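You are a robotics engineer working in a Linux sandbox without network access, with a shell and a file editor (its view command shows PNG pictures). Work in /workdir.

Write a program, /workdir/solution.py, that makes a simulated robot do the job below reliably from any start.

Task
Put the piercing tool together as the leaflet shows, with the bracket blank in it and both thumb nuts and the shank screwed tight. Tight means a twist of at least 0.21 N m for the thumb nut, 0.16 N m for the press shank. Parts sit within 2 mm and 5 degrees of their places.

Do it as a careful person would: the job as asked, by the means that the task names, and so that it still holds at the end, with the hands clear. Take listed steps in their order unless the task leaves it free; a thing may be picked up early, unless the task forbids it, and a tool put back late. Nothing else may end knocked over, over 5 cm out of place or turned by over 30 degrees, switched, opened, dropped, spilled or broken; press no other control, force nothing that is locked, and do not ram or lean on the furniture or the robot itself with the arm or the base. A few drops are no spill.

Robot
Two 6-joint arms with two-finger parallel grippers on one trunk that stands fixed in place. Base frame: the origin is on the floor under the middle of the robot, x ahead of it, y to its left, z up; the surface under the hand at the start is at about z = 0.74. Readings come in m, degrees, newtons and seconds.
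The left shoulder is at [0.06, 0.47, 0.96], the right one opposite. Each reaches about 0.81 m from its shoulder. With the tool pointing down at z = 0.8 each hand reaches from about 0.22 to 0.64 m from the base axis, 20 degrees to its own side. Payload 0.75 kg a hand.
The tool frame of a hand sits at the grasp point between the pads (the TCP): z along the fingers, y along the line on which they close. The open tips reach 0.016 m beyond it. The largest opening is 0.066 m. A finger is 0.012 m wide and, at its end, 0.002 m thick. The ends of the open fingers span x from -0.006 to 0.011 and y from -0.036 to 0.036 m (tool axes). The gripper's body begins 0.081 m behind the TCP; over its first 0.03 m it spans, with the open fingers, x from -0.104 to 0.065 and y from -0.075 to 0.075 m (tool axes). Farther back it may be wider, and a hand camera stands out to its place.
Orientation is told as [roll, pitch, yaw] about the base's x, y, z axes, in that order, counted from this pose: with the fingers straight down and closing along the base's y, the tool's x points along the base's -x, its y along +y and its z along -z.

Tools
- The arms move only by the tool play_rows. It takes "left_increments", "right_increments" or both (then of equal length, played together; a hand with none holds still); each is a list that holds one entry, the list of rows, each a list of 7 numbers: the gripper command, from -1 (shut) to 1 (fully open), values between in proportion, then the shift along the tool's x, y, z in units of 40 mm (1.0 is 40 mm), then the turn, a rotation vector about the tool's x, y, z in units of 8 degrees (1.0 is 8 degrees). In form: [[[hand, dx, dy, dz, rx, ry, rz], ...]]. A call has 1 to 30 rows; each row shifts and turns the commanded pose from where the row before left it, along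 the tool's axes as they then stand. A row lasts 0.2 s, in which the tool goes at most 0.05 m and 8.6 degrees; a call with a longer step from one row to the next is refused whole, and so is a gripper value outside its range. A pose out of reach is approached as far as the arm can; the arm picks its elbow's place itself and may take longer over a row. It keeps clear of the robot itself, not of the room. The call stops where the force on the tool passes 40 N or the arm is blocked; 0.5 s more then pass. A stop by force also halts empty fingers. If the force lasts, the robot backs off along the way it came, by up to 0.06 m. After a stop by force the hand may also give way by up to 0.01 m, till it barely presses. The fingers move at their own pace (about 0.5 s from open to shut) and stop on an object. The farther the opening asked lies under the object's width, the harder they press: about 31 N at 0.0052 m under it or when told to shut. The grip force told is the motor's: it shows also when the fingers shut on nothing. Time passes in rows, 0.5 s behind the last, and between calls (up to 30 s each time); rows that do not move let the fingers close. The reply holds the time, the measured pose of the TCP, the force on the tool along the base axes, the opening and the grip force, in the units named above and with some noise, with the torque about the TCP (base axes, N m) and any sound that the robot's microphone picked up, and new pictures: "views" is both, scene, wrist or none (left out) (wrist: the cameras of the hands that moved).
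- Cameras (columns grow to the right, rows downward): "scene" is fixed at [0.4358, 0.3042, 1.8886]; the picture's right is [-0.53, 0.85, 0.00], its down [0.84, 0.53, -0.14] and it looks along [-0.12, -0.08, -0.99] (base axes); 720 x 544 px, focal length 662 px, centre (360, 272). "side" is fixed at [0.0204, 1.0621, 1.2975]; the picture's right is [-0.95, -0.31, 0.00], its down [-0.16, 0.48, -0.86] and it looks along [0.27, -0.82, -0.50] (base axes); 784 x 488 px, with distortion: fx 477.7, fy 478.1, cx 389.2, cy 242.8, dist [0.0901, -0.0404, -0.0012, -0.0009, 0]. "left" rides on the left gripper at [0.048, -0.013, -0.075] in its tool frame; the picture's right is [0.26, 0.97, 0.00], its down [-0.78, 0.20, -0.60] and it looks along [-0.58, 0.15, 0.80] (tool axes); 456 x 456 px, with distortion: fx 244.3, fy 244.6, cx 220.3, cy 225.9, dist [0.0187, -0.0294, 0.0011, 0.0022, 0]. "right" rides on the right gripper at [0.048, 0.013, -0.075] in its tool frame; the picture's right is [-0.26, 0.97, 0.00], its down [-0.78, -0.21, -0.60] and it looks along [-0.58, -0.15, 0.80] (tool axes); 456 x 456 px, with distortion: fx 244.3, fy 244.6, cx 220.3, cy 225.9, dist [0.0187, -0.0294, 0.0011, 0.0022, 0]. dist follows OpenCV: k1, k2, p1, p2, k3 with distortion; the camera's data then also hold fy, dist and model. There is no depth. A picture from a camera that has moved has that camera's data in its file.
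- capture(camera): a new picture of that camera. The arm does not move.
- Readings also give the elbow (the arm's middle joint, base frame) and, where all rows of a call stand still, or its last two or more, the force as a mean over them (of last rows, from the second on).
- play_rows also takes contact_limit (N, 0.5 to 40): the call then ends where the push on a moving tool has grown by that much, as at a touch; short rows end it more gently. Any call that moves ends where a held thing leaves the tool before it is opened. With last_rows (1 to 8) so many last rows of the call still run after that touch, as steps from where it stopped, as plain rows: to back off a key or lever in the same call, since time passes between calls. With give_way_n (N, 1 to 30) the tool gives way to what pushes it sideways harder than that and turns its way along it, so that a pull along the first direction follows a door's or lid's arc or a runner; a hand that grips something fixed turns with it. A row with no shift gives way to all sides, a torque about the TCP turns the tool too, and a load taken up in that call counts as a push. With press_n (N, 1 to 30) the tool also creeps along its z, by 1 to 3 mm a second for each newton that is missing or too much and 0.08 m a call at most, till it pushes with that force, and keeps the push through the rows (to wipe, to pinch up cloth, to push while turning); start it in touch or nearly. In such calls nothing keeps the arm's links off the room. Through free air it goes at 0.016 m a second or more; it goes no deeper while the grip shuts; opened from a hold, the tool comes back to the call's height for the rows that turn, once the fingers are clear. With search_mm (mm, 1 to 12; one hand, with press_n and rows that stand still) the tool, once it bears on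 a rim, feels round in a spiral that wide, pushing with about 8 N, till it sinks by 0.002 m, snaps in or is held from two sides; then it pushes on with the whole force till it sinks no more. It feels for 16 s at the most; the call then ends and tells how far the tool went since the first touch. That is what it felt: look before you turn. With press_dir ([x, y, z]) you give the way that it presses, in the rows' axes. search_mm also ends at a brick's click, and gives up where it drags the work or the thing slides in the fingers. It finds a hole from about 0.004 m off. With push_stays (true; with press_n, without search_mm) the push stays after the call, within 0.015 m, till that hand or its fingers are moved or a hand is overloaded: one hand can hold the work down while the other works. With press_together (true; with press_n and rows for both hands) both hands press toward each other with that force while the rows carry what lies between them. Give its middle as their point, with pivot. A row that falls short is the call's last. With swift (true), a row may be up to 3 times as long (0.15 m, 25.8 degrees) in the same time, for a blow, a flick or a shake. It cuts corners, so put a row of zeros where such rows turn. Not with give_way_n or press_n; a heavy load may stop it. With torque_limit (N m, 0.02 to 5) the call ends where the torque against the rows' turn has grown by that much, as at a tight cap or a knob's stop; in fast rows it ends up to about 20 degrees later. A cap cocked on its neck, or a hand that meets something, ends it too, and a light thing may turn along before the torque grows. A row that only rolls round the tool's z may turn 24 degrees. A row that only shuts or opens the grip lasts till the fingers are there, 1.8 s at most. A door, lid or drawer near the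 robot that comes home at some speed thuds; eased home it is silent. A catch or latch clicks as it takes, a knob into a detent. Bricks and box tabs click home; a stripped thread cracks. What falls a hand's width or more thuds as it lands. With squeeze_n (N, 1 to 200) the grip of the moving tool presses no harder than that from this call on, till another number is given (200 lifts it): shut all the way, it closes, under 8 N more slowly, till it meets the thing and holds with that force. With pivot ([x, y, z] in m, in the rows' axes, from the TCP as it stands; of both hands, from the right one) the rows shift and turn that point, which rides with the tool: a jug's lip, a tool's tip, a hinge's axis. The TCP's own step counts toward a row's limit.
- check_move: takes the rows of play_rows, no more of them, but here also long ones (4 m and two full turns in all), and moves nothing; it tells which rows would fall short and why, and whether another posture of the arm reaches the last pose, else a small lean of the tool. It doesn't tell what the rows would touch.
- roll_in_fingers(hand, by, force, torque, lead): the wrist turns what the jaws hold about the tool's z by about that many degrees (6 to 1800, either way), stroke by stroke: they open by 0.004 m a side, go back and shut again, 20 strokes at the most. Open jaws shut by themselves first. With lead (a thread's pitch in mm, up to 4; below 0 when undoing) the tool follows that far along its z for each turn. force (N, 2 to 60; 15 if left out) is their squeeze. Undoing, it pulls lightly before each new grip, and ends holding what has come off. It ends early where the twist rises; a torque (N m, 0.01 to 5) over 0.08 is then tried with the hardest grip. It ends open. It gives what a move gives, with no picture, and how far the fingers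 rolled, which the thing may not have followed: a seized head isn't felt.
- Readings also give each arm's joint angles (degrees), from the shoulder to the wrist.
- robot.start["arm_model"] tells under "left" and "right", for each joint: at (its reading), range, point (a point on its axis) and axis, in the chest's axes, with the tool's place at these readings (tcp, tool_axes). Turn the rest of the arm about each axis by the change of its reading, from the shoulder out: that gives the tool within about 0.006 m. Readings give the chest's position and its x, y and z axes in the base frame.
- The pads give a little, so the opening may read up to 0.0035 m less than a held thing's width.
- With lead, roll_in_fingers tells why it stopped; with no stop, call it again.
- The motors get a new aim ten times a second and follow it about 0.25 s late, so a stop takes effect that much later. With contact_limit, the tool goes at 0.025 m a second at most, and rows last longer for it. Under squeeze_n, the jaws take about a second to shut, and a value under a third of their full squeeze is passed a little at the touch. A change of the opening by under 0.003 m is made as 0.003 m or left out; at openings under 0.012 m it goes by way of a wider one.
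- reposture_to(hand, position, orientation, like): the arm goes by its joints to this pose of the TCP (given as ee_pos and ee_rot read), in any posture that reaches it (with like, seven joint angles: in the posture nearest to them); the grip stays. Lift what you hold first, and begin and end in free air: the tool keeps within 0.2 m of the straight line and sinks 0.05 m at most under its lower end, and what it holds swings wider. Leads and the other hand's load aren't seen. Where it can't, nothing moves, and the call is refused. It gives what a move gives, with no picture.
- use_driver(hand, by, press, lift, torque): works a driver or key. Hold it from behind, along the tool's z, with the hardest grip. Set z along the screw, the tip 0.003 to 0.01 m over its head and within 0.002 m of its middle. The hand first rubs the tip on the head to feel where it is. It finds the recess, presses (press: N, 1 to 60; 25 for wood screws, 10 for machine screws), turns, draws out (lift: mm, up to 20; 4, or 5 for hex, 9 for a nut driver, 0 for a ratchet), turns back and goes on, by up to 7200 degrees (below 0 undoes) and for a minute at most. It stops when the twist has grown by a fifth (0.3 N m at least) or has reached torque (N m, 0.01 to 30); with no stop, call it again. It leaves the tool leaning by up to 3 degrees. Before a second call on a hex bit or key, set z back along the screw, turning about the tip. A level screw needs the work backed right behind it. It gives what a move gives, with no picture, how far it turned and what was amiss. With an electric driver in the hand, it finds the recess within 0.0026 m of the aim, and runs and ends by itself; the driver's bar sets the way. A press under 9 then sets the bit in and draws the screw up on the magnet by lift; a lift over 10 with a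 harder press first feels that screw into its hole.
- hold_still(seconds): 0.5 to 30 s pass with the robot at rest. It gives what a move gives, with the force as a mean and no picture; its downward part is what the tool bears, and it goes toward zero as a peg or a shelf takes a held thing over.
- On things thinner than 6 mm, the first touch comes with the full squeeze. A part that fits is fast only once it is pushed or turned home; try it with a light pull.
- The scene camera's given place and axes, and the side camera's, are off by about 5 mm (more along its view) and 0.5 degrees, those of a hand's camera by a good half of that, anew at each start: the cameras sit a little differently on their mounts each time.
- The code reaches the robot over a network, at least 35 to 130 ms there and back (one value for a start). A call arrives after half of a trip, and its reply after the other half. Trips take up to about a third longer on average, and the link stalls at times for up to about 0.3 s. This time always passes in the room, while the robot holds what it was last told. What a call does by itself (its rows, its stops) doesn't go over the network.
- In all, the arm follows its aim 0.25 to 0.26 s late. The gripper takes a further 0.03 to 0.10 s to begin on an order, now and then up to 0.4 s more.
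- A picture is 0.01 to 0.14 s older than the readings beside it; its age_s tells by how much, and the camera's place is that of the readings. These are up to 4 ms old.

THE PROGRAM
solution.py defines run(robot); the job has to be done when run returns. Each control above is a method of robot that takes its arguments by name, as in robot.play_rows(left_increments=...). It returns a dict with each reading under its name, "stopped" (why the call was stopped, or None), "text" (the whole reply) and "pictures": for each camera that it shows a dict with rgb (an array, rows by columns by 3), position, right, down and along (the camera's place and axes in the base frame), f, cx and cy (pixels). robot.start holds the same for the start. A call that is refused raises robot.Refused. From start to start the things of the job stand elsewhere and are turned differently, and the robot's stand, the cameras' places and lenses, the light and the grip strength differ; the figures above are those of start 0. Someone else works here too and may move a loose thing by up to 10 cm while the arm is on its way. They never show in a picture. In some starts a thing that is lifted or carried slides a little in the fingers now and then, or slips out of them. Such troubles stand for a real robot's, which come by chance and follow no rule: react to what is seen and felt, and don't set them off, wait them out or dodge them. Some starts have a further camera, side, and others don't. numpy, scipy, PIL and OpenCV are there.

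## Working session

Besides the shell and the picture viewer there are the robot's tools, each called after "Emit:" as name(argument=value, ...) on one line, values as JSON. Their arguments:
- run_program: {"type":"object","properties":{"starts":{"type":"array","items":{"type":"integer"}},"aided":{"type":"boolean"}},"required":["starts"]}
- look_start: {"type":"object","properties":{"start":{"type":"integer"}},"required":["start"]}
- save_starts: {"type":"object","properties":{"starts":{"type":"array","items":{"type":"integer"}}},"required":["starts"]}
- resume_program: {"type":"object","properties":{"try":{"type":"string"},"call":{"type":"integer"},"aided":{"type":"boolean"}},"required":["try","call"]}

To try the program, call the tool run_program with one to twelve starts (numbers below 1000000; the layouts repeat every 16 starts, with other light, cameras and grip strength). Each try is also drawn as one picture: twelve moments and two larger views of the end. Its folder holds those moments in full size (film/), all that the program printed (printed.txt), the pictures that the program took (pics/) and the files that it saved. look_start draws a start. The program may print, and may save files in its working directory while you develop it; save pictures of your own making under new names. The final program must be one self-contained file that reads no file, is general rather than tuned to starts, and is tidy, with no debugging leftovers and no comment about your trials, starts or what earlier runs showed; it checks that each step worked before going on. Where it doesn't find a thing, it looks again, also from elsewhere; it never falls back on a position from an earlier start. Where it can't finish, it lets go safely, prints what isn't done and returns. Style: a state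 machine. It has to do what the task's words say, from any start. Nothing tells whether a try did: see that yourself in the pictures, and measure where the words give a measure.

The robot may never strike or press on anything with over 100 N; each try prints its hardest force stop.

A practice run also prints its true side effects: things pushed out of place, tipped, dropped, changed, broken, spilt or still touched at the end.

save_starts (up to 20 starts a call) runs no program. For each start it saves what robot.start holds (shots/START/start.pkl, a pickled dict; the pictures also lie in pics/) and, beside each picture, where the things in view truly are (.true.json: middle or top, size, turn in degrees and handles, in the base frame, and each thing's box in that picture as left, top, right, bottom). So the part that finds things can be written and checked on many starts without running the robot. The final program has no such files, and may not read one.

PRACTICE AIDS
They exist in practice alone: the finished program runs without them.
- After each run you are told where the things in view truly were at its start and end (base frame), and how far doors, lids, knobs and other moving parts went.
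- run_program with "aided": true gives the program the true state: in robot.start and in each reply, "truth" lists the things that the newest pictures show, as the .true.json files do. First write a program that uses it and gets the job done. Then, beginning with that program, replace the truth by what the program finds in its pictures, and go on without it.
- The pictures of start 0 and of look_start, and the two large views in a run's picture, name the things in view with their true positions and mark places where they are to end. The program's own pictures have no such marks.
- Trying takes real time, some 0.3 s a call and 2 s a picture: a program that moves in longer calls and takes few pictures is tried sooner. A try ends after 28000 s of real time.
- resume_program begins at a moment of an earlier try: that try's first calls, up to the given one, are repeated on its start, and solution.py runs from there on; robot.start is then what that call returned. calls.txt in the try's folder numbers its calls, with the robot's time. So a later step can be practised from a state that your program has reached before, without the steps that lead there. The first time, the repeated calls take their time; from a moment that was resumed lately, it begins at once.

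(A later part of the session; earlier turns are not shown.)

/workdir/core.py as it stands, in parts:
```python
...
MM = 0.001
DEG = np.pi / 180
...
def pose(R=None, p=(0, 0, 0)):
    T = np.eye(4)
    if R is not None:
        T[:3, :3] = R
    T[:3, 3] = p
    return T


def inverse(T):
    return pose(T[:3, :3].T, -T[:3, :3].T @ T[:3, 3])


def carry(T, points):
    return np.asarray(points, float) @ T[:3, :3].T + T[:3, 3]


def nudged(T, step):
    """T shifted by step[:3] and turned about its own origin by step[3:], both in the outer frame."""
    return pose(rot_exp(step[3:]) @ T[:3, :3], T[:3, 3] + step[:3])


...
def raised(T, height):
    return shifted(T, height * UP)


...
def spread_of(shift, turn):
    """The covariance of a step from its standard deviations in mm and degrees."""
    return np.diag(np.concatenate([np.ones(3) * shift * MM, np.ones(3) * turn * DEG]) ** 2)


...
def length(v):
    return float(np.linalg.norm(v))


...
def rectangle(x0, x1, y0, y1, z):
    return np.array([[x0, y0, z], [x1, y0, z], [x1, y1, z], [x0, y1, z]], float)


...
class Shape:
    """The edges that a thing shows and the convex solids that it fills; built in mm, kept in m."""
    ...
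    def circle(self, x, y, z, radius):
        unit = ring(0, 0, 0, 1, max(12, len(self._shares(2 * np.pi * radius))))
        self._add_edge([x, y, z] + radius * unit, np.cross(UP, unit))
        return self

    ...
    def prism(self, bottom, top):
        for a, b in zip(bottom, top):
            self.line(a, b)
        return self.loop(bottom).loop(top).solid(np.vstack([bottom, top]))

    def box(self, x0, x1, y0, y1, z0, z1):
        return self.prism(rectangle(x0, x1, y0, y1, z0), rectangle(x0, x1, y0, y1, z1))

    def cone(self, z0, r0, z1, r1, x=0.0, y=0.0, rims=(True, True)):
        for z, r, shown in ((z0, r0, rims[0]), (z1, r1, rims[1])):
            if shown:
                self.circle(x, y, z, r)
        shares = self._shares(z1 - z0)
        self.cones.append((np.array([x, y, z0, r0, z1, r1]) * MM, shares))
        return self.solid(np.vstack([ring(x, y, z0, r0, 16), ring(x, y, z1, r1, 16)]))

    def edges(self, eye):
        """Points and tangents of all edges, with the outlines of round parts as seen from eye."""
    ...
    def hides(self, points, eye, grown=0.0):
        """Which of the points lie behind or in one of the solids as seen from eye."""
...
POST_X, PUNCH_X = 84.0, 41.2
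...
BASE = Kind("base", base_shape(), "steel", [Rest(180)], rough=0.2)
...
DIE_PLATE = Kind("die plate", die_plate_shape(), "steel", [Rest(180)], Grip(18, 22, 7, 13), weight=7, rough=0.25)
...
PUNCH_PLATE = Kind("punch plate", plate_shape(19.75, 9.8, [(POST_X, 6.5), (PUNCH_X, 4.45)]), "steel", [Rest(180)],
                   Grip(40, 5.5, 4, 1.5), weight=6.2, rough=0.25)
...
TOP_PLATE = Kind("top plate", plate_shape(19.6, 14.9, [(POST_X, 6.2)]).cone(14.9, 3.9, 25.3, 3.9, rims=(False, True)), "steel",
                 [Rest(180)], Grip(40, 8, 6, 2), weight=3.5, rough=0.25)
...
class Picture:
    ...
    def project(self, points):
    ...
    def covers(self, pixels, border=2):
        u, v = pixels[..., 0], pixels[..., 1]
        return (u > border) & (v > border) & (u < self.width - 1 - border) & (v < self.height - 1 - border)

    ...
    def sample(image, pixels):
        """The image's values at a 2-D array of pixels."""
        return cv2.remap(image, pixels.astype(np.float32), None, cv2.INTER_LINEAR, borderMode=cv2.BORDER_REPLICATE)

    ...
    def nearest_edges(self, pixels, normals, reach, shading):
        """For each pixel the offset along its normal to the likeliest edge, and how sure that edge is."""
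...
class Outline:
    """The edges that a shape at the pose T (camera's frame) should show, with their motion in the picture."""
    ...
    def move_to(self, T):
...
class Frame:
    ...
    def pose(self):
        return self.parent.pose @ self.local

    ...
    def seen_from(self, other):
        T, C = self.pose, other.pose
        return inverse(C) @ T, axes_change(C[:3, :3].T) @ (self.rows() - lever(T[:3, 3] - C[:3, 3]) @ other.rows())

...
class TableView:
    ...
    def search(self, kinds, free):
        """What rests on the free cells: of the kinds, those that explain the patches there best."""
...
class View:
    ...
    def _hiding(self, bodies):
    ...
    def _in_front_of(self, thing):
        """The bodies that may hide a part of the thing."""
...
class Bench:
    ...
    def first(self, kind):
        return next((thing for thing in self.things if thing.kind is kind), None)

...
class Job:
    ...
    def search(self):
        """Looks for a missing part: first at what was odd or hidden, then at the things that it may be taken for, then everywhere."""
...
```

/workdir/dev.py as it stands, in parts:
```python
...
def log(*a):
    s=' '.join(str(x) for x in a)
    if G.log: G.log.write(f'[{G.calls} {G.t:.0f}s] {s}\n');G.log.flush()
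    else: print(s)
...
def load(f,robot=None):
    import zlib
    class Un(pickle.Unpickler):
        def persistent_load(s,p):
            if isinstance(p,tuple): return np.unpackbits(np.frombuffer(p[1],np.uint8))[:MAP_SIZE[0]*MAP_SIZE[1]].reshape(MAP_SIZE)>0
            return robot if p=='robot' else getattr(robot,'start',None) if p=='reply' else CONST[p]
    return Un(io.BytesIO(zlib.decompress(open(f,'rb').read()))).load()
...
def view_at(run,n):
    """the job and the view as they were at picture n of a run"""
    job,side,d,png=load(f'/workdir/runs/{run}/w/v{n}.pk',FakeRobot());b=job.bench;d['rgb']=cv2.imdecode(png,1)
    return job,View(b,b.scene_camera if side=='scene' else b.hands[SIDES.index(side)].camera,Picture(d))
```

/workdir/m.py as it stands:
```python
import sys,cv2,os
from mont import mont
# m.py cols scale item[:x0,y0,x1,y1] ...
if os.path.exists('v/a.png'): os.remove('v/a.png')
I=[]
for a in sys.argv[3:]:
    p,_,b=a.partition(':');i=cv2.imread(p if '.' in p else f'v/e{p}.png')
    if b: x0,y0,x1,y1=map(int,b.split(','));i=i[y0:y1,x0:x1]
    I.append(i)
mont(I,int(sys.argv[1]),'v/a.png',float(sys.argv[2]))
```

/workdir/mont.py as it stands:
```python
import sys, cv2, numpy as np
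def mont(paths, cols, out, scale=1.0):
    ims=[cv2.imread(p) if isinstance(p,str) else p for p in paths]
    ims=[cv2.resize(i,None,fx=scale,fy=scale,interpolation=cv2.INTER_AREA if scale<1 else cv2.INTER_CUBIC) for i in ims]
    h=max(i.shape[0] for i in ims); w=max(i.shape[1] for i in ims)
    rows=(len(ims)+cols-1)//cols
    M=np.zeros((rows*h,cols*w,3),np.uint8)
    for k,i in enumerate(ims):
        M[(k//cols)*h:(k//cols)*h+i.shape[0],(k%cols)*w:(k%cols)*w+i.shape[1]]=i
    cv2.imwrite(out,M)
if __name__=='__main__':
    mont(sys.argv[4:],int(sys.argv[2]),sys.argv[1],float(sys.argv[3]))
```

View /workdir/v/a.png

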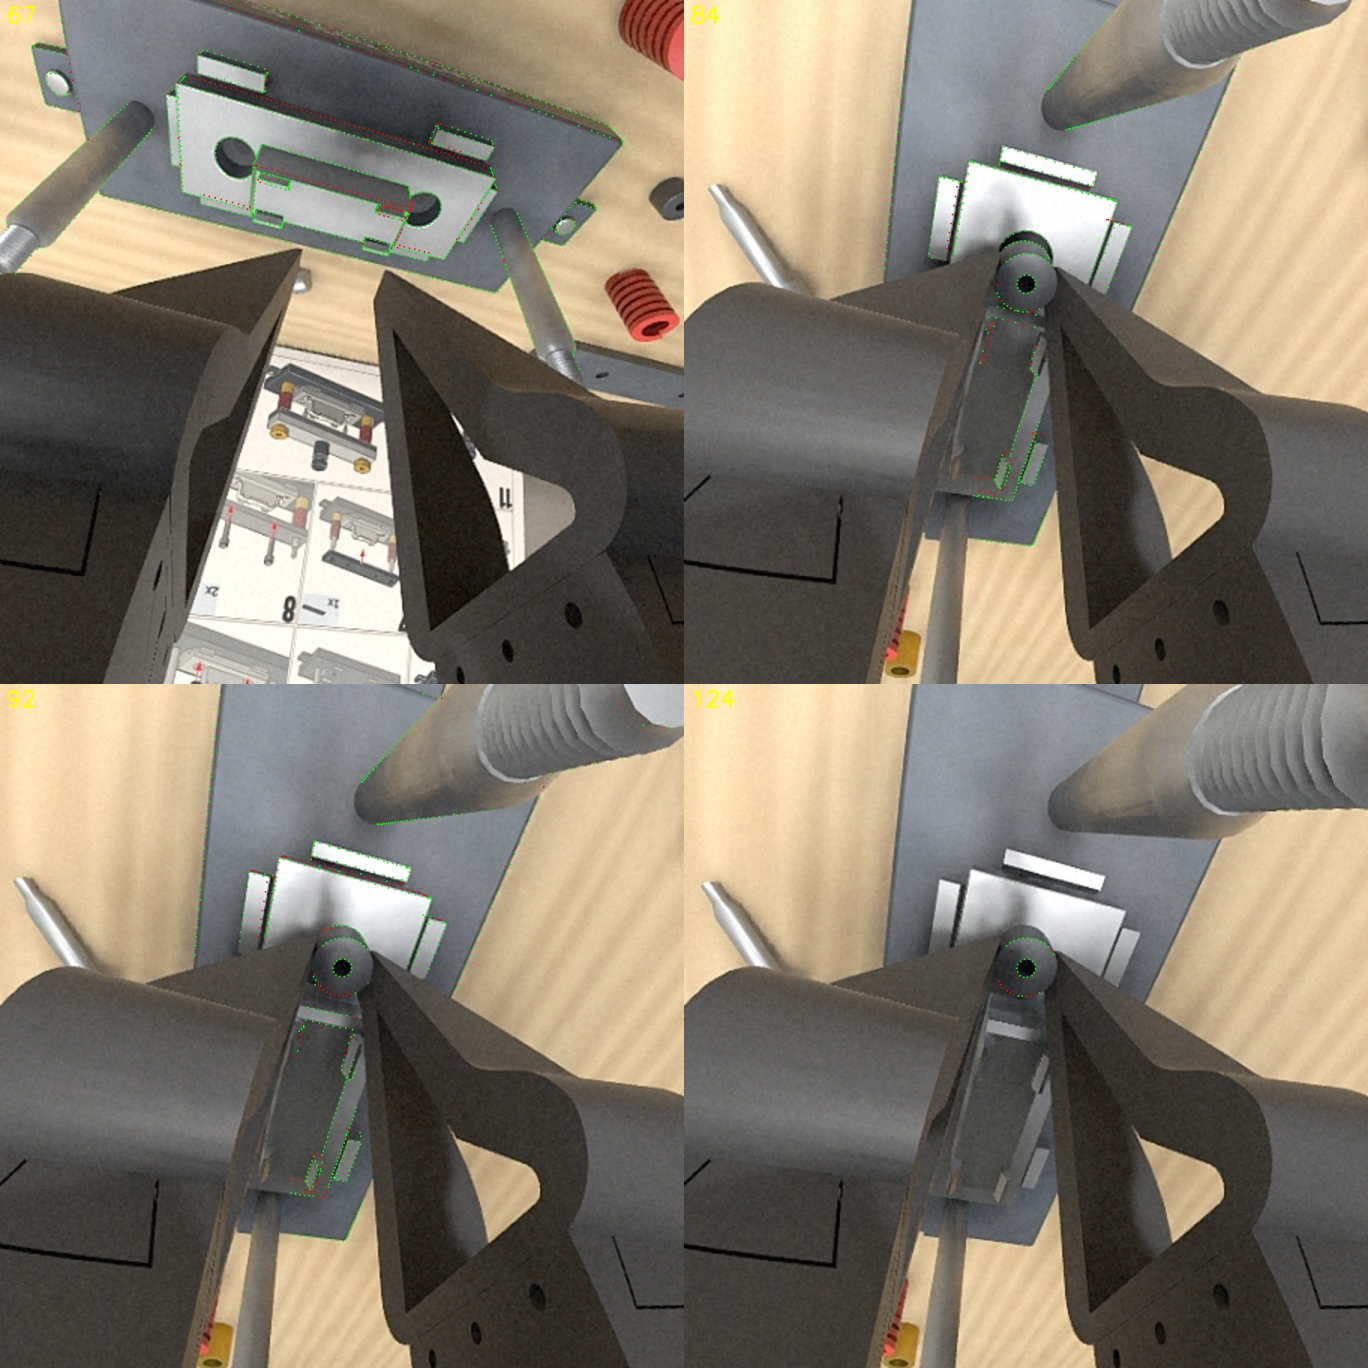

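```bash
cd /workdir; cat src/s35_fit.py; cat cal_parts.py | head -60; python - <<'E'
import json
T=json.load(open('shots/0/pics/000_scene.true.json')) if __import__('os').path.exists('shots/0/pics/000_scene.true.json') else None
import glob
print(glob.glob('shots/0/**',recursive=True))
if T:
    T=T['things'] if isinstance(T,dict) else T
    for t in T: print(t['name'],t.get('size'),t.get('centre'))
E
```

```text
# ------------------------------------------------------------------ fitting a shape's edges to a picture

class Outline:
    """The edges that a shape at the pose T (camera's frame) should show, with their motion in the picture."""

    def __init__(self, picture, shape, T, hidden):
        self.picture, self.shape = picture, shape
        eye = inverse(T)[:3, 3]
        points, tangents = shape.edges(eye)
        seen = carry(T, points)
        keep = np.nonzero((seen[:, 2] > 15 * MM) & picture.covers(picture.project(seen), 4))[0]
        keep = keep[~shape.hides(points[keep], eye)]
        keep = keep[~hidden(seen[keep])]
        self.points, self.tangents = points[keep], tangents[keep]
        self.move_to(T)
        self.in_view = self.spans.sum() >= 20

    def move_to(self, T):
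        self.pose = T
        seen = carry(T, self.points)
        self.pixels = self.picture.project(seen)
        slopes = np.stack([self.picture.project(seen + 1e-5 * axis) - self.pixels for axis in np.eye(3)], 2) / 1e-5
        run = np.einsum("nij,nj->ni", slopes, self.tangents @ T[:3, :3].T) * self.shape.spacing * MM
        self.spans = np.linalg.norm(run, axis=1) + 1e-9
        self.normals = run[:, ::-1] * [-1, 1] / self.spans[:, None]
        self.motion = np.concatenate([slopes, np.cross((seen - T[:3, 3])[:, None], slopes)], 2)
        self.across = np.einsum("ni,nij->nj", self.normals, self.motion)

    def likely_steps(self, root, count):
        """The best distinct steps of a grid over the spread root @ root.T, and whether that grid was coarse."""
        picks = np.searchsorted(np.cumsum(self.spans), (np.arange(110) + 0.5) / 110 * self.spans.sum())
        _, sizes, ways = np.linalg.svd(self.across[picks] @ root / np.sqrt(len(picks)), full_matrices=False)
        stride = 0.9
        while np.prod(2 * np.floor(3.2 * sizes / stride) + 1) > 40000:
            stride *= 1.1
        reach = np.floor(3.2 * sizes / stride)
        grid = np.stack(np.meshgrid(*[np.arange(-n, n + 1) for n in reach]), -1).reshape(-1, 6)
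        steps = grid * stride / np.maximum(sizes, 1e-9)
        inside = (steps ** 2).sum(1) < 3.6 ** 2
        grid, steps = grid[inside], steps[inside] @ ways
        shifts = (steps.astype(np.float32) @ (self.motion[picks] @ root).reshape(-1, 6).T.astype(np.float32))
        spots = (shifts + (self.pixels[picks].ravel() + 0.5).astype(np.float32)).astype(np.int32)
        turn = np.round(np.arctan2(self.normals[picks, 1], self.normals[picks, 0]) / (np.pi / 8)).astype(int) % 8
        merit = self.picture.ridges(self.shape.shading)[
            turn, spots[:, 1::2].clip(0, self.picture.height - 1), spots[:, ::2].clip(0, self.picture.width - 1)].mean(1)
        merit -= 0.005 * (steps ** 2).sum(1)
        best = []
        while len(best) < count and merit.max() > max(0.05, 0.75 * (best[0][0] if best else 0)):
            k = merit.argmax()
            best.append((merit[k], steps[k]))
            merit[((grid - grid[k]) ** 2).sum(1) * stride ** 2 < 4] = -1
        return [step for _, step in best] or [np.zeros(6)], stride > 1.3

    def settle(self, expected, root, reaches):
        """Moves the pose onto the picture's edges; sets share, the part of the outline that was found."""
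        for reach in reaches:
            offsets, sure = self.picture.nearest_edges(self.pixels, self.normals, reach, self.shape.shading)
            weights = sure * np.minimum(self.spans / 4, 1) / 0.35 ** 2 / (1 + (offsets / (0.4 * reach)) ** 2) ** 2
            self.information = self.across.T @ (self.across * weights[:, None])
            self.pull = self.across.T @ (weights * offsets) + self.information @ between(expected, self.pose)
            self.deviation = np.linalg.solve(np.eye(6) + root.T @ self.information @ root, root.T @ self.pull)
            self.found = sure * np.exp(-0.5 * (offsets / 0.8) ** 2)
            self.move_to(nudged(expected, root @ self.deviation))
        self.share = float(self.found @ self.spans / self.spans.sum())
        self.merit = self.share - 0.004 * self.deviation @ self.deviation
        return self


def fit_outline(picture, shape, expected, spread, hidden):
    """The outline that fits best near the expected pose, or None where too little of it is in view."""
    values, vectors = np.linalg.eigh(spread)
    root = vectors * np.sqrt(np.maximum(values, 0))

    def settled(T, reaches):
        outline = Outline(picture, shape, T, hidden)
        return outline.settle(expected, root, reaches) if outline.in_view else None

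    centre, best = Outline(picture, shape, expected, hidden), None
    for scale in (1.0, 0.3):
        if not centre.in_view:
            break
        steps, coarse = centre.likely_steps(scale * root, 4)
        rivals = [settled(nudged(centre.pose, scale * root @ step), (3, 2, 2, 1.5)) for step in steps] + [best]
        centre = best = max(filter(None, rivals), key=lambda outline: outline.merit, default=None)
        if best is None or not coarse:
            break
    return best and settled(best.pose, (2, 1.5, 1.5))


from cal import *
import pickle
L=load('003_start0');L2=None
def pp(L_,W,H,px,pr,hx,hr):
    s=Shape(3);s.box(-L_,L_,-W,W,0,H)
    for g in (1,-1): s.circle(g*px,0,H,pr).circle(g*hx,0,H,hr)
    return s
def tp(L_,W,H,px,pr,sr,sh):
    s=Shape(3);s.box(-L_,L_,-W,W,0,H).cone(H,sr,sh,sr)
    for g in (1,-1): s.circle(g*px,0,H,pr)
    return s
def die(L_,W,H,hx,hr,bl,bl2,bw,bh,bh2,f0,f1,fy0,fy2,fh):
    s=Shape(2);s.box(-L_,L_,-W,W,0,H).box(-bl,bl,-bw,bw,H,bh2).prism(rectangle(-bl,bl,-bw,bw,bh2),rectangle(-bl2,bl2,-bw,bw,bh))
    for g in (1,-1):
        s.circle(g*hx,0,H,hr)
        for k in (1,-1): s.prism(rectangle(g*f0,g*f1,k*fy0,k*bw,bh),rectangle(g*f0,g*f1,k*fy2,k*bw,fh))
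    return s
def block(L_,W,H,hx,hr):
    s=Shape(2);s.box(-L_,L_,-W,W,0,H)
    for g in (1,-1): s.circle(g*hx,0,H,hr)
    return s
def nut(R,H,r,h0,r0): return Shape(2).cone(h0,R,H,R).circle(0,0,H,r).cone(0,r0,h0,r0)
def run(nm,make,par,ids,To,fixed,show,box=(600,460),R=25,prior=(.01,.05)):
    obs=[Obs(L[i],To) for i in ids];sh=make(**par)
    for o in obs: coarse(o,sh,R)
    par=bundle(obs,make,par,[],rngs=(4,3),prior=prior)
    print(nm);par=bundle(obs,make,par,[k for k in par if k not in fixed],rngs=(4,4,3,3,2,2,2,1.5,1.5),prior=prior)
    pickle.dump((par,[(o.h,o.l['o'],o.T,o.info) for o in obs]),open(nm+'.pkl','wb'))
    return [obs[i].draw(2.5,box) for i in show]
if __name__=='__main__':
    I=[]
    I+=run('pp',pp,dict(L_=100,W=20,H=10,px=84,pr=6.7,hx=41,hr=4.5),[45,46,47,49],pose(rot_z(135*DEG),[.507,.517,.74]),['L_'],[0,2])
    I+=run('die',die,dict(L_=64,W=22,H=14,hx=41.2,hr=8.5,bl=31,bl2=29.5,bw=9.5,bh=32.5,bh2=30,f0=17,f1=28,fy0=6,fy2=8,fh=37.5),range(23,33),pose(rot_z(-97*DEG),[.278,.358,.74]),['L_'],[0,3,4,7])
    I+=run('tp',tp,dict(L_=100,W=20,H=15,px=84,pr=6.7,sr=4,sh=25.5),[152,153,5,6,9,12,137],pose(rot_z(98*DEG),[.487,-.025,.74]),['L_'],[0,2])
    I+=run('block',block,dict(L_=45,W=20,H=28,hx=24,hr=4.5),[135,136,137,138,133,134],pose(rot_z(90*DEG),[.388,-.082,.74]),['L_'],[0])
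    mont(I,3,'v/a.png')
['shots/0/', 'shots/0/start.pkl', 'shots/0/pics', 'shots/0/pics/000_scene.png', 'shots/0/pics/000_left.json', 'shots/0/pics/000_left.png', 'shots/0/pics/000_side.true.json', 'shots/0/pics/000_scene.json', 'shots/0/pics/000_scene.true.json', 'shots/0/pics/000_right.true.json', 'shots/0/pics/000_right.png', 'shots/0/pics/000_left.true.json', 'shots/0/pics/000_side.json', 'shots/0/pics/000_right.json', 'shots/0/pics/000_side.png']
die plate [0.128, 0.044, 0.038] [0.278, 0.358, 0.759]
bracket blank [0.106, 0.033, 0.02] [0.284, 0.63, 0.75]
punch plate [0.2, 0.04, 0.01] [0.507, 0.517, 0.745]
top plate [0.2, 0.04, 0.026] [0.487, -0.025, 0.753]
die bush [0.016, 0.016, 0.014] [0.469, 0.119, 0.747]
brass spacer [0.022, 0.022, 0.02] [0.205, 0.263, 0.75]
die spring [0.023, 0.023, 0.038] [0.226, 0.194, 0.759]
piercing punch [0.014, 0.014, 0.048] [0.392, -0.214, 0.745]
die bush [0.016, 0.016, 0.014] [0.378, 0.321, 0.747]
brass spacer [0.022, 0.022, 0.02] [0.458, 0.281, 0.75]
die spring [0.023, 0.023, 0.038] [0.215, 0.401, 0.759]
piercing punch [0.014, 0.014, 0.048] [0.327, -0.165, 0.745]
thumb nut [0.03, 0.03, 0.015] [0.301, -0.044, 0.747]
thumb nut [0.03, 0.03, 0.015] [0.294, -0.249, 0.747]
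press shank [0.027, 0.027, 0.044] [0.284, 0.074, 0.753]
leaflet [0.42, 0.145, 0.287] [0.613, 0.202, 0.883]
```

```bash
cd /workdir; cat src/s20_shape.py src/s30_picture.py; cat cal_more.py | head -50
```

```text
# ------------------------------------------------------------------ shapes

def rectangle(x0, x1, y0, y1, z):
    return np.array([[x0, y0, z], [x1, y0, z], [x1, y1, z], [x0, y1, z]], float)


def ring(x, y, z, radius, count):
    a = np.arange(count) * 2 * np.pi / count
    return np.stack([x + radius * np.cos(a), y + radius * np.sin(a), np.full(count, float(z))], 1)


class Shape:
    """The edges that a thing shows and the convex solids that it fills; built in mm, kept in m."""

    def __init__(self, spacing=2.0, shading=1.0):
        self.spacing = spacing
        self.shading = shading  # how much brightness counts beside colour in finding the edges
        self.points = np.zeros((0, 3))
        self.tangents = np.zeros((0, 3))
        self.cones = []
        self.solids = []

    def _add_edge(self, points, tangents):
        self.points = np.vstack([self.points, points * MM])
        self.tangents = np.vstack([self.tangents, tangents])

    def _shares(self, span):
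        count = int(span / self.spacing + 0.137) + 1
        return (np.arange(count)[:, None] + 0.5) / count

    def line(self, a, b):
        a, b = np.array(a, float), np.array(b, float)
        shares = self._shares(length(b - a))
        self._add_edge(a + shares * (b - a), np.tile((b - a) / length(b - a), (len(shares), 1)))
        return self

    def loop(self, corners):
        for a, b in zip(corners, np.roll(corners, -1, 0)):
            self.line(a, b)
        return self

    def circle(self, x, y, z, radius):
        unit = ring(0, 0, 0, 1, max(12, len(self._shares(2 * np.pi * radius))))
        self._add_edge([x, y, z] + radius * unit, np.cross(UP, unit))
        return self

    def solid(self, corners):
        corners = np.asarray(corners, float) * MM
        planes = ConvexHull(corners).equations
        first = np.unique(planes.round(7), axis=0, return_index=True)[1]
        self.solids.append((corners, planes[first]))
        return self

    def prism(self, bottom, top):
        for a, b in zip(bottom, top):
            self.line(a, b)
        return self.loop(bottom).loop(top).solid(np.vstack([bottom, top]))

    def box(self, x0, x1, y0, y1, z0, z1):
        return self.prism(rectangle(x0, x1, y0, y1, z0), rectangle(x0, x1, y0, y1, z1))

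    def cone(self, z0, r0, z1, r1, x=0.0, y=0.0, rims=(True, True)):
        for z, r, shown in ((z0, r0, rims[0]), (z1, r1, rims[1])):
            if shown:
                self.circle(x, y, z, r)
        shares = self._shares(z1 - z0)
        self.cones.append((np.array([x, y, z0, r0, z1, r1]) * MM, shares))
        return self.solid(np.vstack([ring(x, y, z0, r0, 16), ring(x, y, z1, r1, 16)]))

    def edges(self, eye):
        """Points and tangents of all edges, with the outlines of round parts as seen from eye."""
        points, tangents = [self.points], [self.tangents]
        for (x, y, z0, r0, z1, r1), shares in self.cones:
            dx, dy = eye[0] - x, eye[1] - y
            cosine = (r0 + (r1 - r0) * (eye[2] - z0) / (z1 - z0)) / max(np.hypot(dx, dy), 1e-9)
            if abs(cosine) >= 1:
                continue
            for side in (1, -1):
                a = np.arctan2(dy, dx) + side * np.arccos(cosine)
                low = np.array([x + r0 * np.cos(a), y + r0 * np.sin(a), z0])
                high = np.array([x + r1 * np.cos(a), y + r1 * np.sin(a), z1])
                points.append(low + shares * (high - low))
                tangents.append(np.tile((high - low) / length(high - low), (len(shares), 1)))
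        return np.vstack(points), np.vstack(tangents)

    def hides(self, points, eye, grown=0.0):
        """Which of the points lie behind or in one of the solids as seen from eye."""
        hidden = np.zeros(len(points), bool)
        spans = np.linalg.norm(points - eye, axis=1)
        rays = (points - eye) / spans[:, None]
        for corners, planes in self.solids:
            middle = corners.mean(0)
            size = np.linalg.norm(corners - middle, axis=1).max() + 2 * grown
            near = ~hidden & (length(middle - eye) ** 2 - (rays @ (middle - eye)) ** 2 < size ** 2)
            if near.any():
                rate = rays[near] @ planes[:, :3].T
                meet = (grown - planes[:, :3] @ eye - planes[:, 3]) / np.where(np.abs(rate) < 1e-12, 1e-12, rate)
                enter = np.where(rate <= -1e-12, meet, 0).max(1)
                leave = np.minimum(np.where(rate > -1e-12, meet, np.inf).min(1), spans[near])
                hidden[near] = leave - np.maximum(enter, 0) > 0.3 * MM
        return hidden

    def corners(self):
        return np.vstack([corners for corners, _ in self.solids])

    def middle(self):
        return (self.corners.min(0) + self.corners.max(0)) / 2

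    def radius(self):
        return np.linalg.norm(self.corners - self.middle, axis=1).max()


# ------------------------------------------------------------------ pictures

class Picture:
    """One picture with its lens; points are given in the camera's own frame."""

    def __init__(self, data):
        self.rgb = np.asarray(data["rgb"], np.float32)
        self.height, self.width = self.rgb.shape[:2]
        self.focal = np.array([data["f"], data.get("fy", data["f"])], float)
        self.centre = np.array([data["cx"], data["cy"]], float) - 0.5
        self.dist = np.array(data.get("dist", np.zeros(5)), float)
        self.told_pose = pose(Rotation.from_matrix(
            np.array([data["right"], data["down"], data["along"]], float).T).as_matrix(), data["position"])
        red, green, blue = np.log(cv2.GaussianBlur(self.rgb, (0, 0), 0.9) + 25).transpose(2, 0, 1)
        self.tones = np.dstack([cv2.GaussianBlur(0.4 * self.rgb.sum(2), (0, 0), 0.6),
                                130 * (red - blue), 65 * (2 * green - red - blue)])
        self._ridges = {}

    def project(self, points):
        flat = points[..., :2] / np.maximum(points[..., 2:], 1e-3)
        flat = np.clip(flat, -1.6, 1.6)
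        x, y = flat[..., 0], flat[..., 1]
        k1, k2, p1, p2, k3 = self.dist
        rr = x * x + y * y
        near = np.minimum(rr, 2.0)
        k = 1 + near * (k1 + near * (k2 + near * k3))
        bent = np.stack([x * k + 2 * p1 * x * y + p2 * (rr + 2 * x * x),
                         y * k + p1 * (rr + 2 * y * y) + 2 * p2 * x * y], -1)
        return bent * self.focal + self.centre

    def covers(self, pixels, border=2):
        u, v = pixels[..., 0], pixels[..., 1]
        return (u > border) & (v > border) & (u < self.width - 1 - border) & (v < self.height - 1 - border)

    @staticmethod
    def sample(image, pixels):
        """The image's values at a 2-D array of pixels."""
        return cv2.remap(image, pixels.astype(np.float32), None, cv2.INTER_LINEAR, borderMode=cv2.BORDER_REPLICATE)

    def ridges(self, shading):
        """For eight directions of the normal: how surely an edge passes each pixel or close by."""
        if shading not in self._ridges:
            tones = self.tones * np.array([shading, 1, 1], np.float32)
            gx, gy = cv2.Sobel(tones, -1, 1, 0) / 8, cv2.Sobel(tones, -1, 0, 1) / 8
            xx, xy, yy = (gx * gx).sum(2), (gx * gy).sum(2), (gy * gy).sum(2)
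            slope, angle = np.sqrt(xx + yy), 0.5 * np.arctan2(2 * xy, xx - yy)
            pixels = np.dstack(np.meshgrid(np.arange(self.width), np.arange(self.height)))
            across = np.dstack([np.cos(angle), np.sin(angle)])
            crest = (slope >= self.sample(slope, pixels + across)) & (slope >= self.sample(slope, pixels - across))
            ridge, maps = crest * sureness(slope), []
            for k in range(8):
                thin = (ridge * np.cos(angle - k * np.pi / 8) ** 8).astype(np.float32)
                near = cv2.dilate(thin, None)
                maps.append(np.maximum(thin, np.maximum(0.75 * near, 0.3 * cv2.dilate(near, None))))
            self._ridges[shading] = np.array(maps)
        return self._ridges[shading]

    def nearest_edges(self, pixels, normals, reach, shading):
        """For each pixel the offset along its normal to the likeliest edge, and how sure that edge is."""
        offsets = np.arange(-reach - 1, reach + 1.01, 0.5)
        line = pixels[:, None] + offsets[:, None] * normals[:, None]
        along = normals[:, None, ::-1] * [-1, 1]
        profile = sum(self.sample(self.tones, line + k * along) for k in (-1, 0, 1)) * [shading / 3, 1 / 3, 1 / 3]
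        slope, offsets = np.linalg.norm(profile[:, 2:] - profile[:, :-2], axis=2), offsets[1:-1]
        crest = (slope[:, 1:-1] > slope[:, :-2]) & (slope[:, 1:-1] >= slope[:, 2:])
        merit = crest * np.sqrt(slope[:, 1:-1]) * np.exp(-(offsets[1:-1] / reach) ** 2)
        best, rows = merit.argmax(1) + 1, np.arange(len(pixels))
        before, peak, after = slope[rows, best - 1], slope[rows, best], slope[rows, best + 1]
        between_samples = np.clip(0.25 * (before - after) / np.minimum(before - 2 * peak + after, -1e-6), -0.25, 0.25)
        return offsets[best] + between_samples, (merit.max(1) > 0) * sureness(peak)


def sureness(slope):
    """From 0 for a slope that grain or wood could make to 1 for a clear edge."""
    return np.clip((slope - 2.0) / 6.0, 0, 1)


from cal_parts import *
def blank(sl,sw,H,t0,t1,ty,tz,fx,e0,e1,ey,ei,ch,hx,hy,hr,lw,l0,l1,ox,oa,ob):
    s=Shape(1.5);s.loop(rectangle(-sl,sl,-sw,sw,H)).solid(np.vstack([rectangle(-sl,sl,-sw,sw,H),rectangle(-sl,sl,-sw,sw,H-.8)]))
    s.line((t0,sw,H),(t0,ty,H)).line((t1,sw,H),(t1,ty,H)).loop(np.array([(t0,ty,H),(t1,ty,H),(t1,ty,tz),(t0,ty,tz)])).solid(np.vstack([rectangle(t0,t1,sw,ty,H),rectangle(t0,t1,sw,ty,H-.8)]))
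    for g in (1,-1):
        s.solid([(g*(x+d),y,z) for x,z in((sl,H),(fx,0)) for d in(0,-.8) for y in(-sw,sw)])
        s.line((g*e1,-ey+ch,.8),(g*e1,ey-ch,.8))
        a=np.arange(12)*np.pi/6;s.loop(np.stack([g*ox+oa*np.cos(a),ob*np.sin(a),.8+0*a],1)[::1]) if 0 else None
        for k in (1,-1):
            s.line((g*sl,k*sw,H),(g*fx,k*sw,.8)).circle(g*hx,k*hy,.8,hr)
            P=[(e1,ey-ch),(e1-ch,ey),(e0+ch,ey),(e0,ey-ch),(e0,ei)]
            for a,b in zip(P,P[1:]): s.line((g*a[0],k*a[1],.8),(g*b[0],k*b[1],.8))
            s.line((g*l0,k*lw,.8),(g*l1,k*lw,.8))
    return s
def punch(L_,hr,hh,br,b0,t1,tr,ch):
    return Shape(1).cone(0,tr,t1,tr,rims=(True,False)).cone(t1,tr,b0,br,rims=(False,False)).cone(b0,br,L_-hh,br,rims=(False,False)).cone(L_-hh,hr,L_-ch,hr,rims=(True,False)).cone(L_-ch,hr,L_,hr-ch,rims=(False,True))
def shank(L_,R,g0,g1,gr,R2,ch):
    return Shape(1.5).cone(0,R,g0,R).cone(g0,gr,g1,gr,rims=(False,False)).cone(g1,R2,L_-ch,R2,rims=(True,False)).cone(L_-ch,R2,L_,R2-ch,rims=(False,True))
def lying(c,yaw,tilt,half): 
    R=rot_z(yaw*DEG)@rot_y(tilt*DEG);return pose(R,np.array(c)-R[:,2]*half)
if __name__=='__main__':
    I=[]
    I+=run('blank',blank,dict(sl=32.5,sw=5.5,H=20,t0=6,t1=14.5,ty=10.5,tz=14,fx=33,e0=42,e1=52.5,ey=16.5,ei=9,ch=2.1,hx=47.2,hy=11.5,hr=1.9,lw=7.7,l0=35,l1=40,ox=40,oa=2,ob=3),[34,35,36,39,40,41,42,43],pose(rot_z(57*DEG),[.284,.63,.74]),['H','ei','l0','l1','ox','oa','ob'],[1,2,4,6,7],R=35)
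    I+=run('nut',nut,dict(R=15,H=15,r=4,h0=3,r0=10),[143,144,145,146],pose(None,[.294,-.249,.74]),['H','h0','r0'],[1,3],R=35,prior=(.004,.015))
    I+=run('punch',punch,dict(L_=48,hr=7,hh=10,br=4,b0=8,t1=5,tr=2,ch=1.2),[139,140,141,142],lying([.392,-.214,.745],-134-90,84,.024),['L_'],[0,1,3],R=35,prior=(.004,.015))
    I+=run('shank',shank,dict(L_=44,R=13,g0=26,g1=33,gr=10,R2=13,ch=2),[147,148,149,150],lying([.284,.074,.753],13+180,90,.022),['L_'],[0,2],R=35,prior=(.004,.015))
    mont([i[30:430,75:525] for i in I],4,'v/a.png')
```

```bash
cd /workdir; cat > cal_stack.py <<'E'
"""joint calibration of the base and what is seated on it, from the views of runs"""
from dev import *
import re
def base(L,W,z0,H,pr,pH,tr,tH,hr,el,ew,eH,gx,gx2,gx3,gw,gH,sy,sy2,sy3,s0,s1,PX):
    s=Shape(3).box(-L,L,-W,W,z0,H)
    for e in (1,-1):
        x=e*PX
        s.cone(H,pr,pH,pr,x,rims=(False,False)).cone(pH,pr,pH+3.2,tr,x,rims=(False,False))
        s.cone(pH+3.2,tr,tH-2,tr,x,rims=(False,False)).cone(tH-2,tr,tH,tr-1,x,rims=(False,True))
        s.circle(e*PUNCH_X,0,H,hr)
        s.box(e*L,e*el,-ew,ew,z0,eH).cone(eH,4.3,8.9,4.3,e*122,rims=(False,True))
        s.prism(rectangle(e*gx,e*gx3,-gw,gw,H),rectangle(e*gx2,e*gx3,-gw,gw,gH))
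        for k in (1,-1): s.prism(rectangle(e*s0,e*s1,k*sy,k*sy3,H),rectangle(e*s0,e*s1,k*sy2,k*sy3,gH))
    return s
def die(L,W,H,hx,hr,bl,bl2,bw,bh,bh2,f0,f1,fy0,fy2,fh):
    s=Shape(2);s.box(-L,L,-W,W,0,H).box(-bl,bl,-bw,bw,H,bh2).prism(rectangle(-bl,bl,-bw,bw,bh2),rectangle(-bl2,bl2,-bw,bw,bh))
    for g in (1,-1):
        s.circle(g*hx,0,H,hr)
        for k in (1,-1): s.prism(rectangle(g*f0,g*f1,k*fy0,k*bw,bh),rectangle(g*f0,g*f1,k*fy2,k*bw,fh))
    return s
def pp(L,W,H,pr,hr,hx):
    s=Shape(3).box(-L,L,-W,W,0,H)
    for g in (1,-1): s.circle(g*84,0,H,pr).circle(g*hx,0,H,hr)
    return s
def tp(L,W,H,pr,sr,sH):
    s=Shape(3).box(-L,L,-W,W,0,H)
    for g in (1,-1): s.circle(g*84,0,H,pr)
    return s.cone(H,sr,sH,sr,rims=(False,True))
M={BASE:(base,dict(L=109.4,W=44.5,z0=1,H=18,pr=5.9,pH=97.5,tr=3.95,tH=115.2,hr=3.8,el=131.7,ew=11.8,eH=6.1,gx=64.9,gx2=66.6,gx3=70,gw=14,gH=24.5,sy=23.0,sy2=24.8,sy3=30.1,s0=34,s1=58,PX=84),['PX','H']),
 DIE_PLATE:(die,dict(L=63.8,W=21.7,H=10,hx=41.2,hr=8.65,bl=31.2,bl2=29.3,bw=9,bh=32,bh2=28.1,f0=16.9,f1=27.9,fy0=6.4,fy2=7.9,fh=37),[]),
 PUNCH_PLATE:(pp,dict(L=99.9,W=19.75,H=9.8,pr=6.5,hr=4.45,hx=41.2),[]),
 TOP_PLATE:(tp,dict(L=99.9,W=19.6,H=14.9,pr=6.2,sr=3.9,sH=25.3),[])}
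def gather(runs,per):
    V=[]
    for run in runs:
        L=open(f'runs/{run}/log.txt').read()
        for pat in ('die plate','punch plate','top plate'):
            done=re.search(r'\[(\d+) \d+s\] DONE '+pat,L)
            if not done: continue
            ids=[int(i) for i,n in re.findall(r'see(\d+) '+pat+r' True \S+ n(\d+)',L) if int(i)>=int(done[1]) and int(n)>500]
            eyes=[];k=0
            for i in ids:
                job,v=view_at(run,i);c=v.camera.pose[:3,3]
                if any(length(c-e)<.03 for e in eyes): continue
                eyes.append(c);b=job.bench.first(BASE)
                th=[t for t in job.bench.things if t.kind in M and (t is b or t.parent is b)]
                v.run=run;v.th=th;v.T=b.seen_from(v.camera)[0];v.hid=[v._hiding(v._in_front_of(t)) for t in th];v.loc=[np.eye(4) if t is b else t.local.copy() for t in th];v.n=i
                v.picture.rgb=None;V.append(v);k+=1
                if k>=per: break
    return V
def solve(V,rounds,polar=True):
    off={}
    for v in V:
        for t,l in zip(v.th,v.loc):
            if t.kind is not BASE: off.setdefault((v.run,t.kind),l)
    names=[(k,p) for k in M for p in M[k][1] if p not in M[k][2]]+[(k,'dz') for k in M if k is not BASE]+[(None,'polar')]
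    dz={k:0. for k in M};pol=0.;keys=list(off);nP=len(names)+3*len(keys);start={n:M[n[0]][1][n[1]] for n in names if n[0] and n[1]!='dz'}
    for reach in rounds:
        S={k:M[k][0](**M[k][1]) for k in M};D={(k,p):M[k][0](**{**M[k][1],p:M[k][1][p]+1e-4}) for k,p in names if k and p!='dz'}
        H=np.zeros((nP,nP));g=np.zeros(nP);back=[];ss=sw=0
        for v in V:
            A=[];B=[];r=[];w=[];P=v.picture
            for t,hid in zip(v.th,v.hid):
                k=t.kind;loc=np.eye(4) if k is BASE else raised(off[v.run,k],dz[k]*MM);T=v.T@loc;eye=inverse(T)[:3,3]
                pts,tan=S[k].edges(eye);seen=carry(T,pts)
                keep=np.nonzero((seen[:,2]>.015)&P.covers(P.project(seen),4))[0];keep=keep[~S[k].hides(pts[keep],eye)];keep=keep[~hid(seen[keep])]
                if len(keep)<5: continue
                o=Outline.__new__(Outline);o.picture=P;o.shape=S[k];o.points=pts[keep];o.tangents=tan[keep];o.move_to(T)
                d,sure=P.nearest_edges(o.pixels,o.normals,reach,1.)
                q=o.pixels+d[:,None]*o.normals;a,b=(P.sample(P.tones,(q+s*2*o.normals)[:,None])[:,0,0]+8 for s in(1,-1));con=(a-b)/(a+b)
                d=d-pol*con;n3=o.across[:,:3];J=np.zeros((len(keep),nP))
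                for j,(kk,p) in enumerate(names):
                    if kk is k and p=='dz': J[:,j]=n3@v.T[:3,2]*MM
                    elif kk is k: J[:,j]=(n3*((D[k,p].edges(eye)[0][keep]-pts[keep])@T[:3,:3].T)).sum(1)/1e-4
                    elif kk is None and polar: J[:,j]=con
                if k is not BASE:
                    j=len(names)+3*keys.index((v.run,k));J[:,j:j+2]=n3@v.T[:3,:2]*MM;J[:,j+2]=o.across[:,3:]@v.T[:3,2]*DEG
                A.append(np.hstack([n3,np.cross(seen[keep]-v.T[:3,3],n3)]));B.append(J);r.append(d);w.append(sure*np.minimum(o.spans/4,1)/.35**2/(1+(d/(.4*reach))**2)**2)
            A,B,r,w=np.vstack(A),np.vstack(B),np.concatenate(r),np.concatenate(w);ss+=w@r**2;sw+=w.sum()
            Hc=np.linalg.inv(A.T@(A*w[:,None])+np.linalg.inv(spread_of(3,2)));X=A.T@(B*w[:,None]);gc=A.T@(w*r)
            H+=B.T@(B*w[:,None])-X.T@Hc@X;g+=B.T@(w*r)-X.T@Hc@gc;back.append((Hc,X,gc))
        H+=np.eye(nP)*4
        for j,n in enumerate(names):
            if n in start: g[j]-=4*(M[n[0]][1][n[1]]-start[n])
        x=np.linalg.solve(H,g);sd=np.sqrt(np.diag(np.linalg.inv(H)))
        for v,(Hc,X,gc) in zip(V,back): v.T=nudged(v.T,Hc@(gc-X@x))
        for j,(k,p) in enumerate(names):
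            if k is None: pol+=x[j]
            elif p=='dz': dz[k]+=x[j]
            else: M[k][1][p]+=x[j]
        for i,key in enumerate(keys):
            a,b,c=x[len(names)+3*i:][:3];off[key]=nudged(off[key],np.array([a*MM,b*MM,0,0,0,c*DEG]))
    print('rms %.3f w %.0f polar %.2f'%(np.sqrt(ss/sw),sw,pol))
    for k in M: print(k.name,'dz %.2f'%dz[k],' '.join(f'{p}={x:.2f}'+('?'*int(sd[names.index((k,p))]>.1) if (k,p) in names else '') for p,x in M[k][1].items()))
    for k in list(M)[1:]: print(k.name,[tuple((off[q][:3,3]*1e3).round(1).tolist()) for q in keys if q[1] is k])
if __name__=='__main__':
    V=gather([f'023_start{s}' for s in (0,1,3,4,5,6,7,8)],6);print(len(V))
    solve(V,(2,2,2,1.5,1.5,1.5,1.5,1.5),False);solve(V,(1.5,)*8)
E
time python cal_stack.py
```

```text
80
rms 0.247 w 224329 polar 0.00
base dz 0.00 L=109.72 W=44.81 z0=1.97 H=18.00 pr=5.94 pH=98.51 tr=3.92 tH=116.27 hr=3.80? el=131.58 ew=11.74 eH=6.92 gx=65.85 gx2=66.31 gx3=70.11 gw=14.05 gH=25.35 sy=23.26 sy2=24.25 sy3=30.07 s0=33.94 s1=58.08 PX=84.00
die plate dz 0.41 L=63.81 W=21.77 H=12.18 hx=41.26 hr=8.53 bl=31.36 bl2=29.42 bw=8.97 bh=33.21 bh2=29.98 f0=17.00 f1=28.09 fy0=6.41 fy2=8.02 fh=37.92
punch plate dz 1.57 L=99.72 W=19.85 H=9.53 pr=6.69 hr=4.30 hx=41.15
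top plate dz 0.55 L=99.71 W=19.75 H=15.03 pr=6.54 sr=3.93 sH=24.88
die plate [(0.6, 0.5, 18.0), (0.6, 0.8, 19.9), (0.5, 0.4, 18.0), (0.2, 0.4, 18.0), (0.1, 0.0, 18.0), (0.1, 0.5, 18.0), (0.2, 0.2, 18.0), (0.3, 0.4, 18.0)]
punch plate [(0.5, 0.3, 76.0), (0.6, 0.4, 76.0), (0.2, 0.4, 76.0), (0.6, 0.3, 76.0), (0.3, 0.5, 76.0)]
top plate [(0.4, 0.3, 86.3), (-0.4, 0.5, 86.0)]
rms 0.237 w 227548 polar -0.39
base dz 0.00 L=109.73 W=44.83 z0=1.80 H=18.00 pr=5.98 pH=98.43 tr=3.94 tH=116.22 hr=3.80? el=131.57 ew=11.77 eH=6.97 gx=66.34 gx2=66.37 gx3=69.99 gw=13.99 gH=25.25 sy=23.43 sy2=24.36 sy3=29.98 s0=34.00 s1=57.98 PX=84.00
die plate dz -0.45 L=63.68 W=21.66 H=13.14 hx=41.25 hr=8.61 bl=31.34 bl2=29.34 bw=8.95 bh=34.11 bh2=31.13 f0=16.95 f1=28.06 fy0=6.34 fy2=8.02 fh=38.92
punch plate dz 1.31 L=99.77 W=19.86 H=9.72 pr=6.78 hr=4.43 hx=41.17
top plate dz 0.32 L=99.75 W=19.74 H=15.03 pr=6.66 sr=3.99 sH=24.77
die plate [(0.6, 0.5, 18.0), (0.6, 0.8, 19.9), (0.5, 0.4, 18.0), (0.2, 0.4, 18.0), (0.3, 0.1, 18.0), (0.4, 0.5, 18.0), (0.4, 0.2, 18.0), (0.3, 0.4, 18.0)]
punch plate [(0.4, 0.3, 76.0), (0.6, 0.4, 76.0), (0.2, 0.5, 76.0), (0.6, 0.2, 76.0), (0.4, 0.5, 76.0)]
top plate [(0.4, 0.4, 86.3), (-0.4, 0.6, 86.0)]
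real	0m31.799s
user	0m55.660s
sys	0m0.328s
```

```bash
cd /workdir; R=runs/023_start4/w; ls $R/o12[0-9].jpg $R/o9[0-4].jpg $R/o6[0-5].jpg; python m.py 2 1.5 $R/o93.jpg:230,100,690,460 $R/o126.jpg:230,100,690,460 $R/o64.jpg:230,100,690,460 runs/023_start0/w/o99.jpg:230,100,690,460
```

```text
runs/023_start4/w/o121.jpg
runs/023_start4/w/o126.jpg
runs/023_start4/w/o128.jpg
runs/023_start4/w/o64.jpg
runs/023_start4/w/o93.jpg
```

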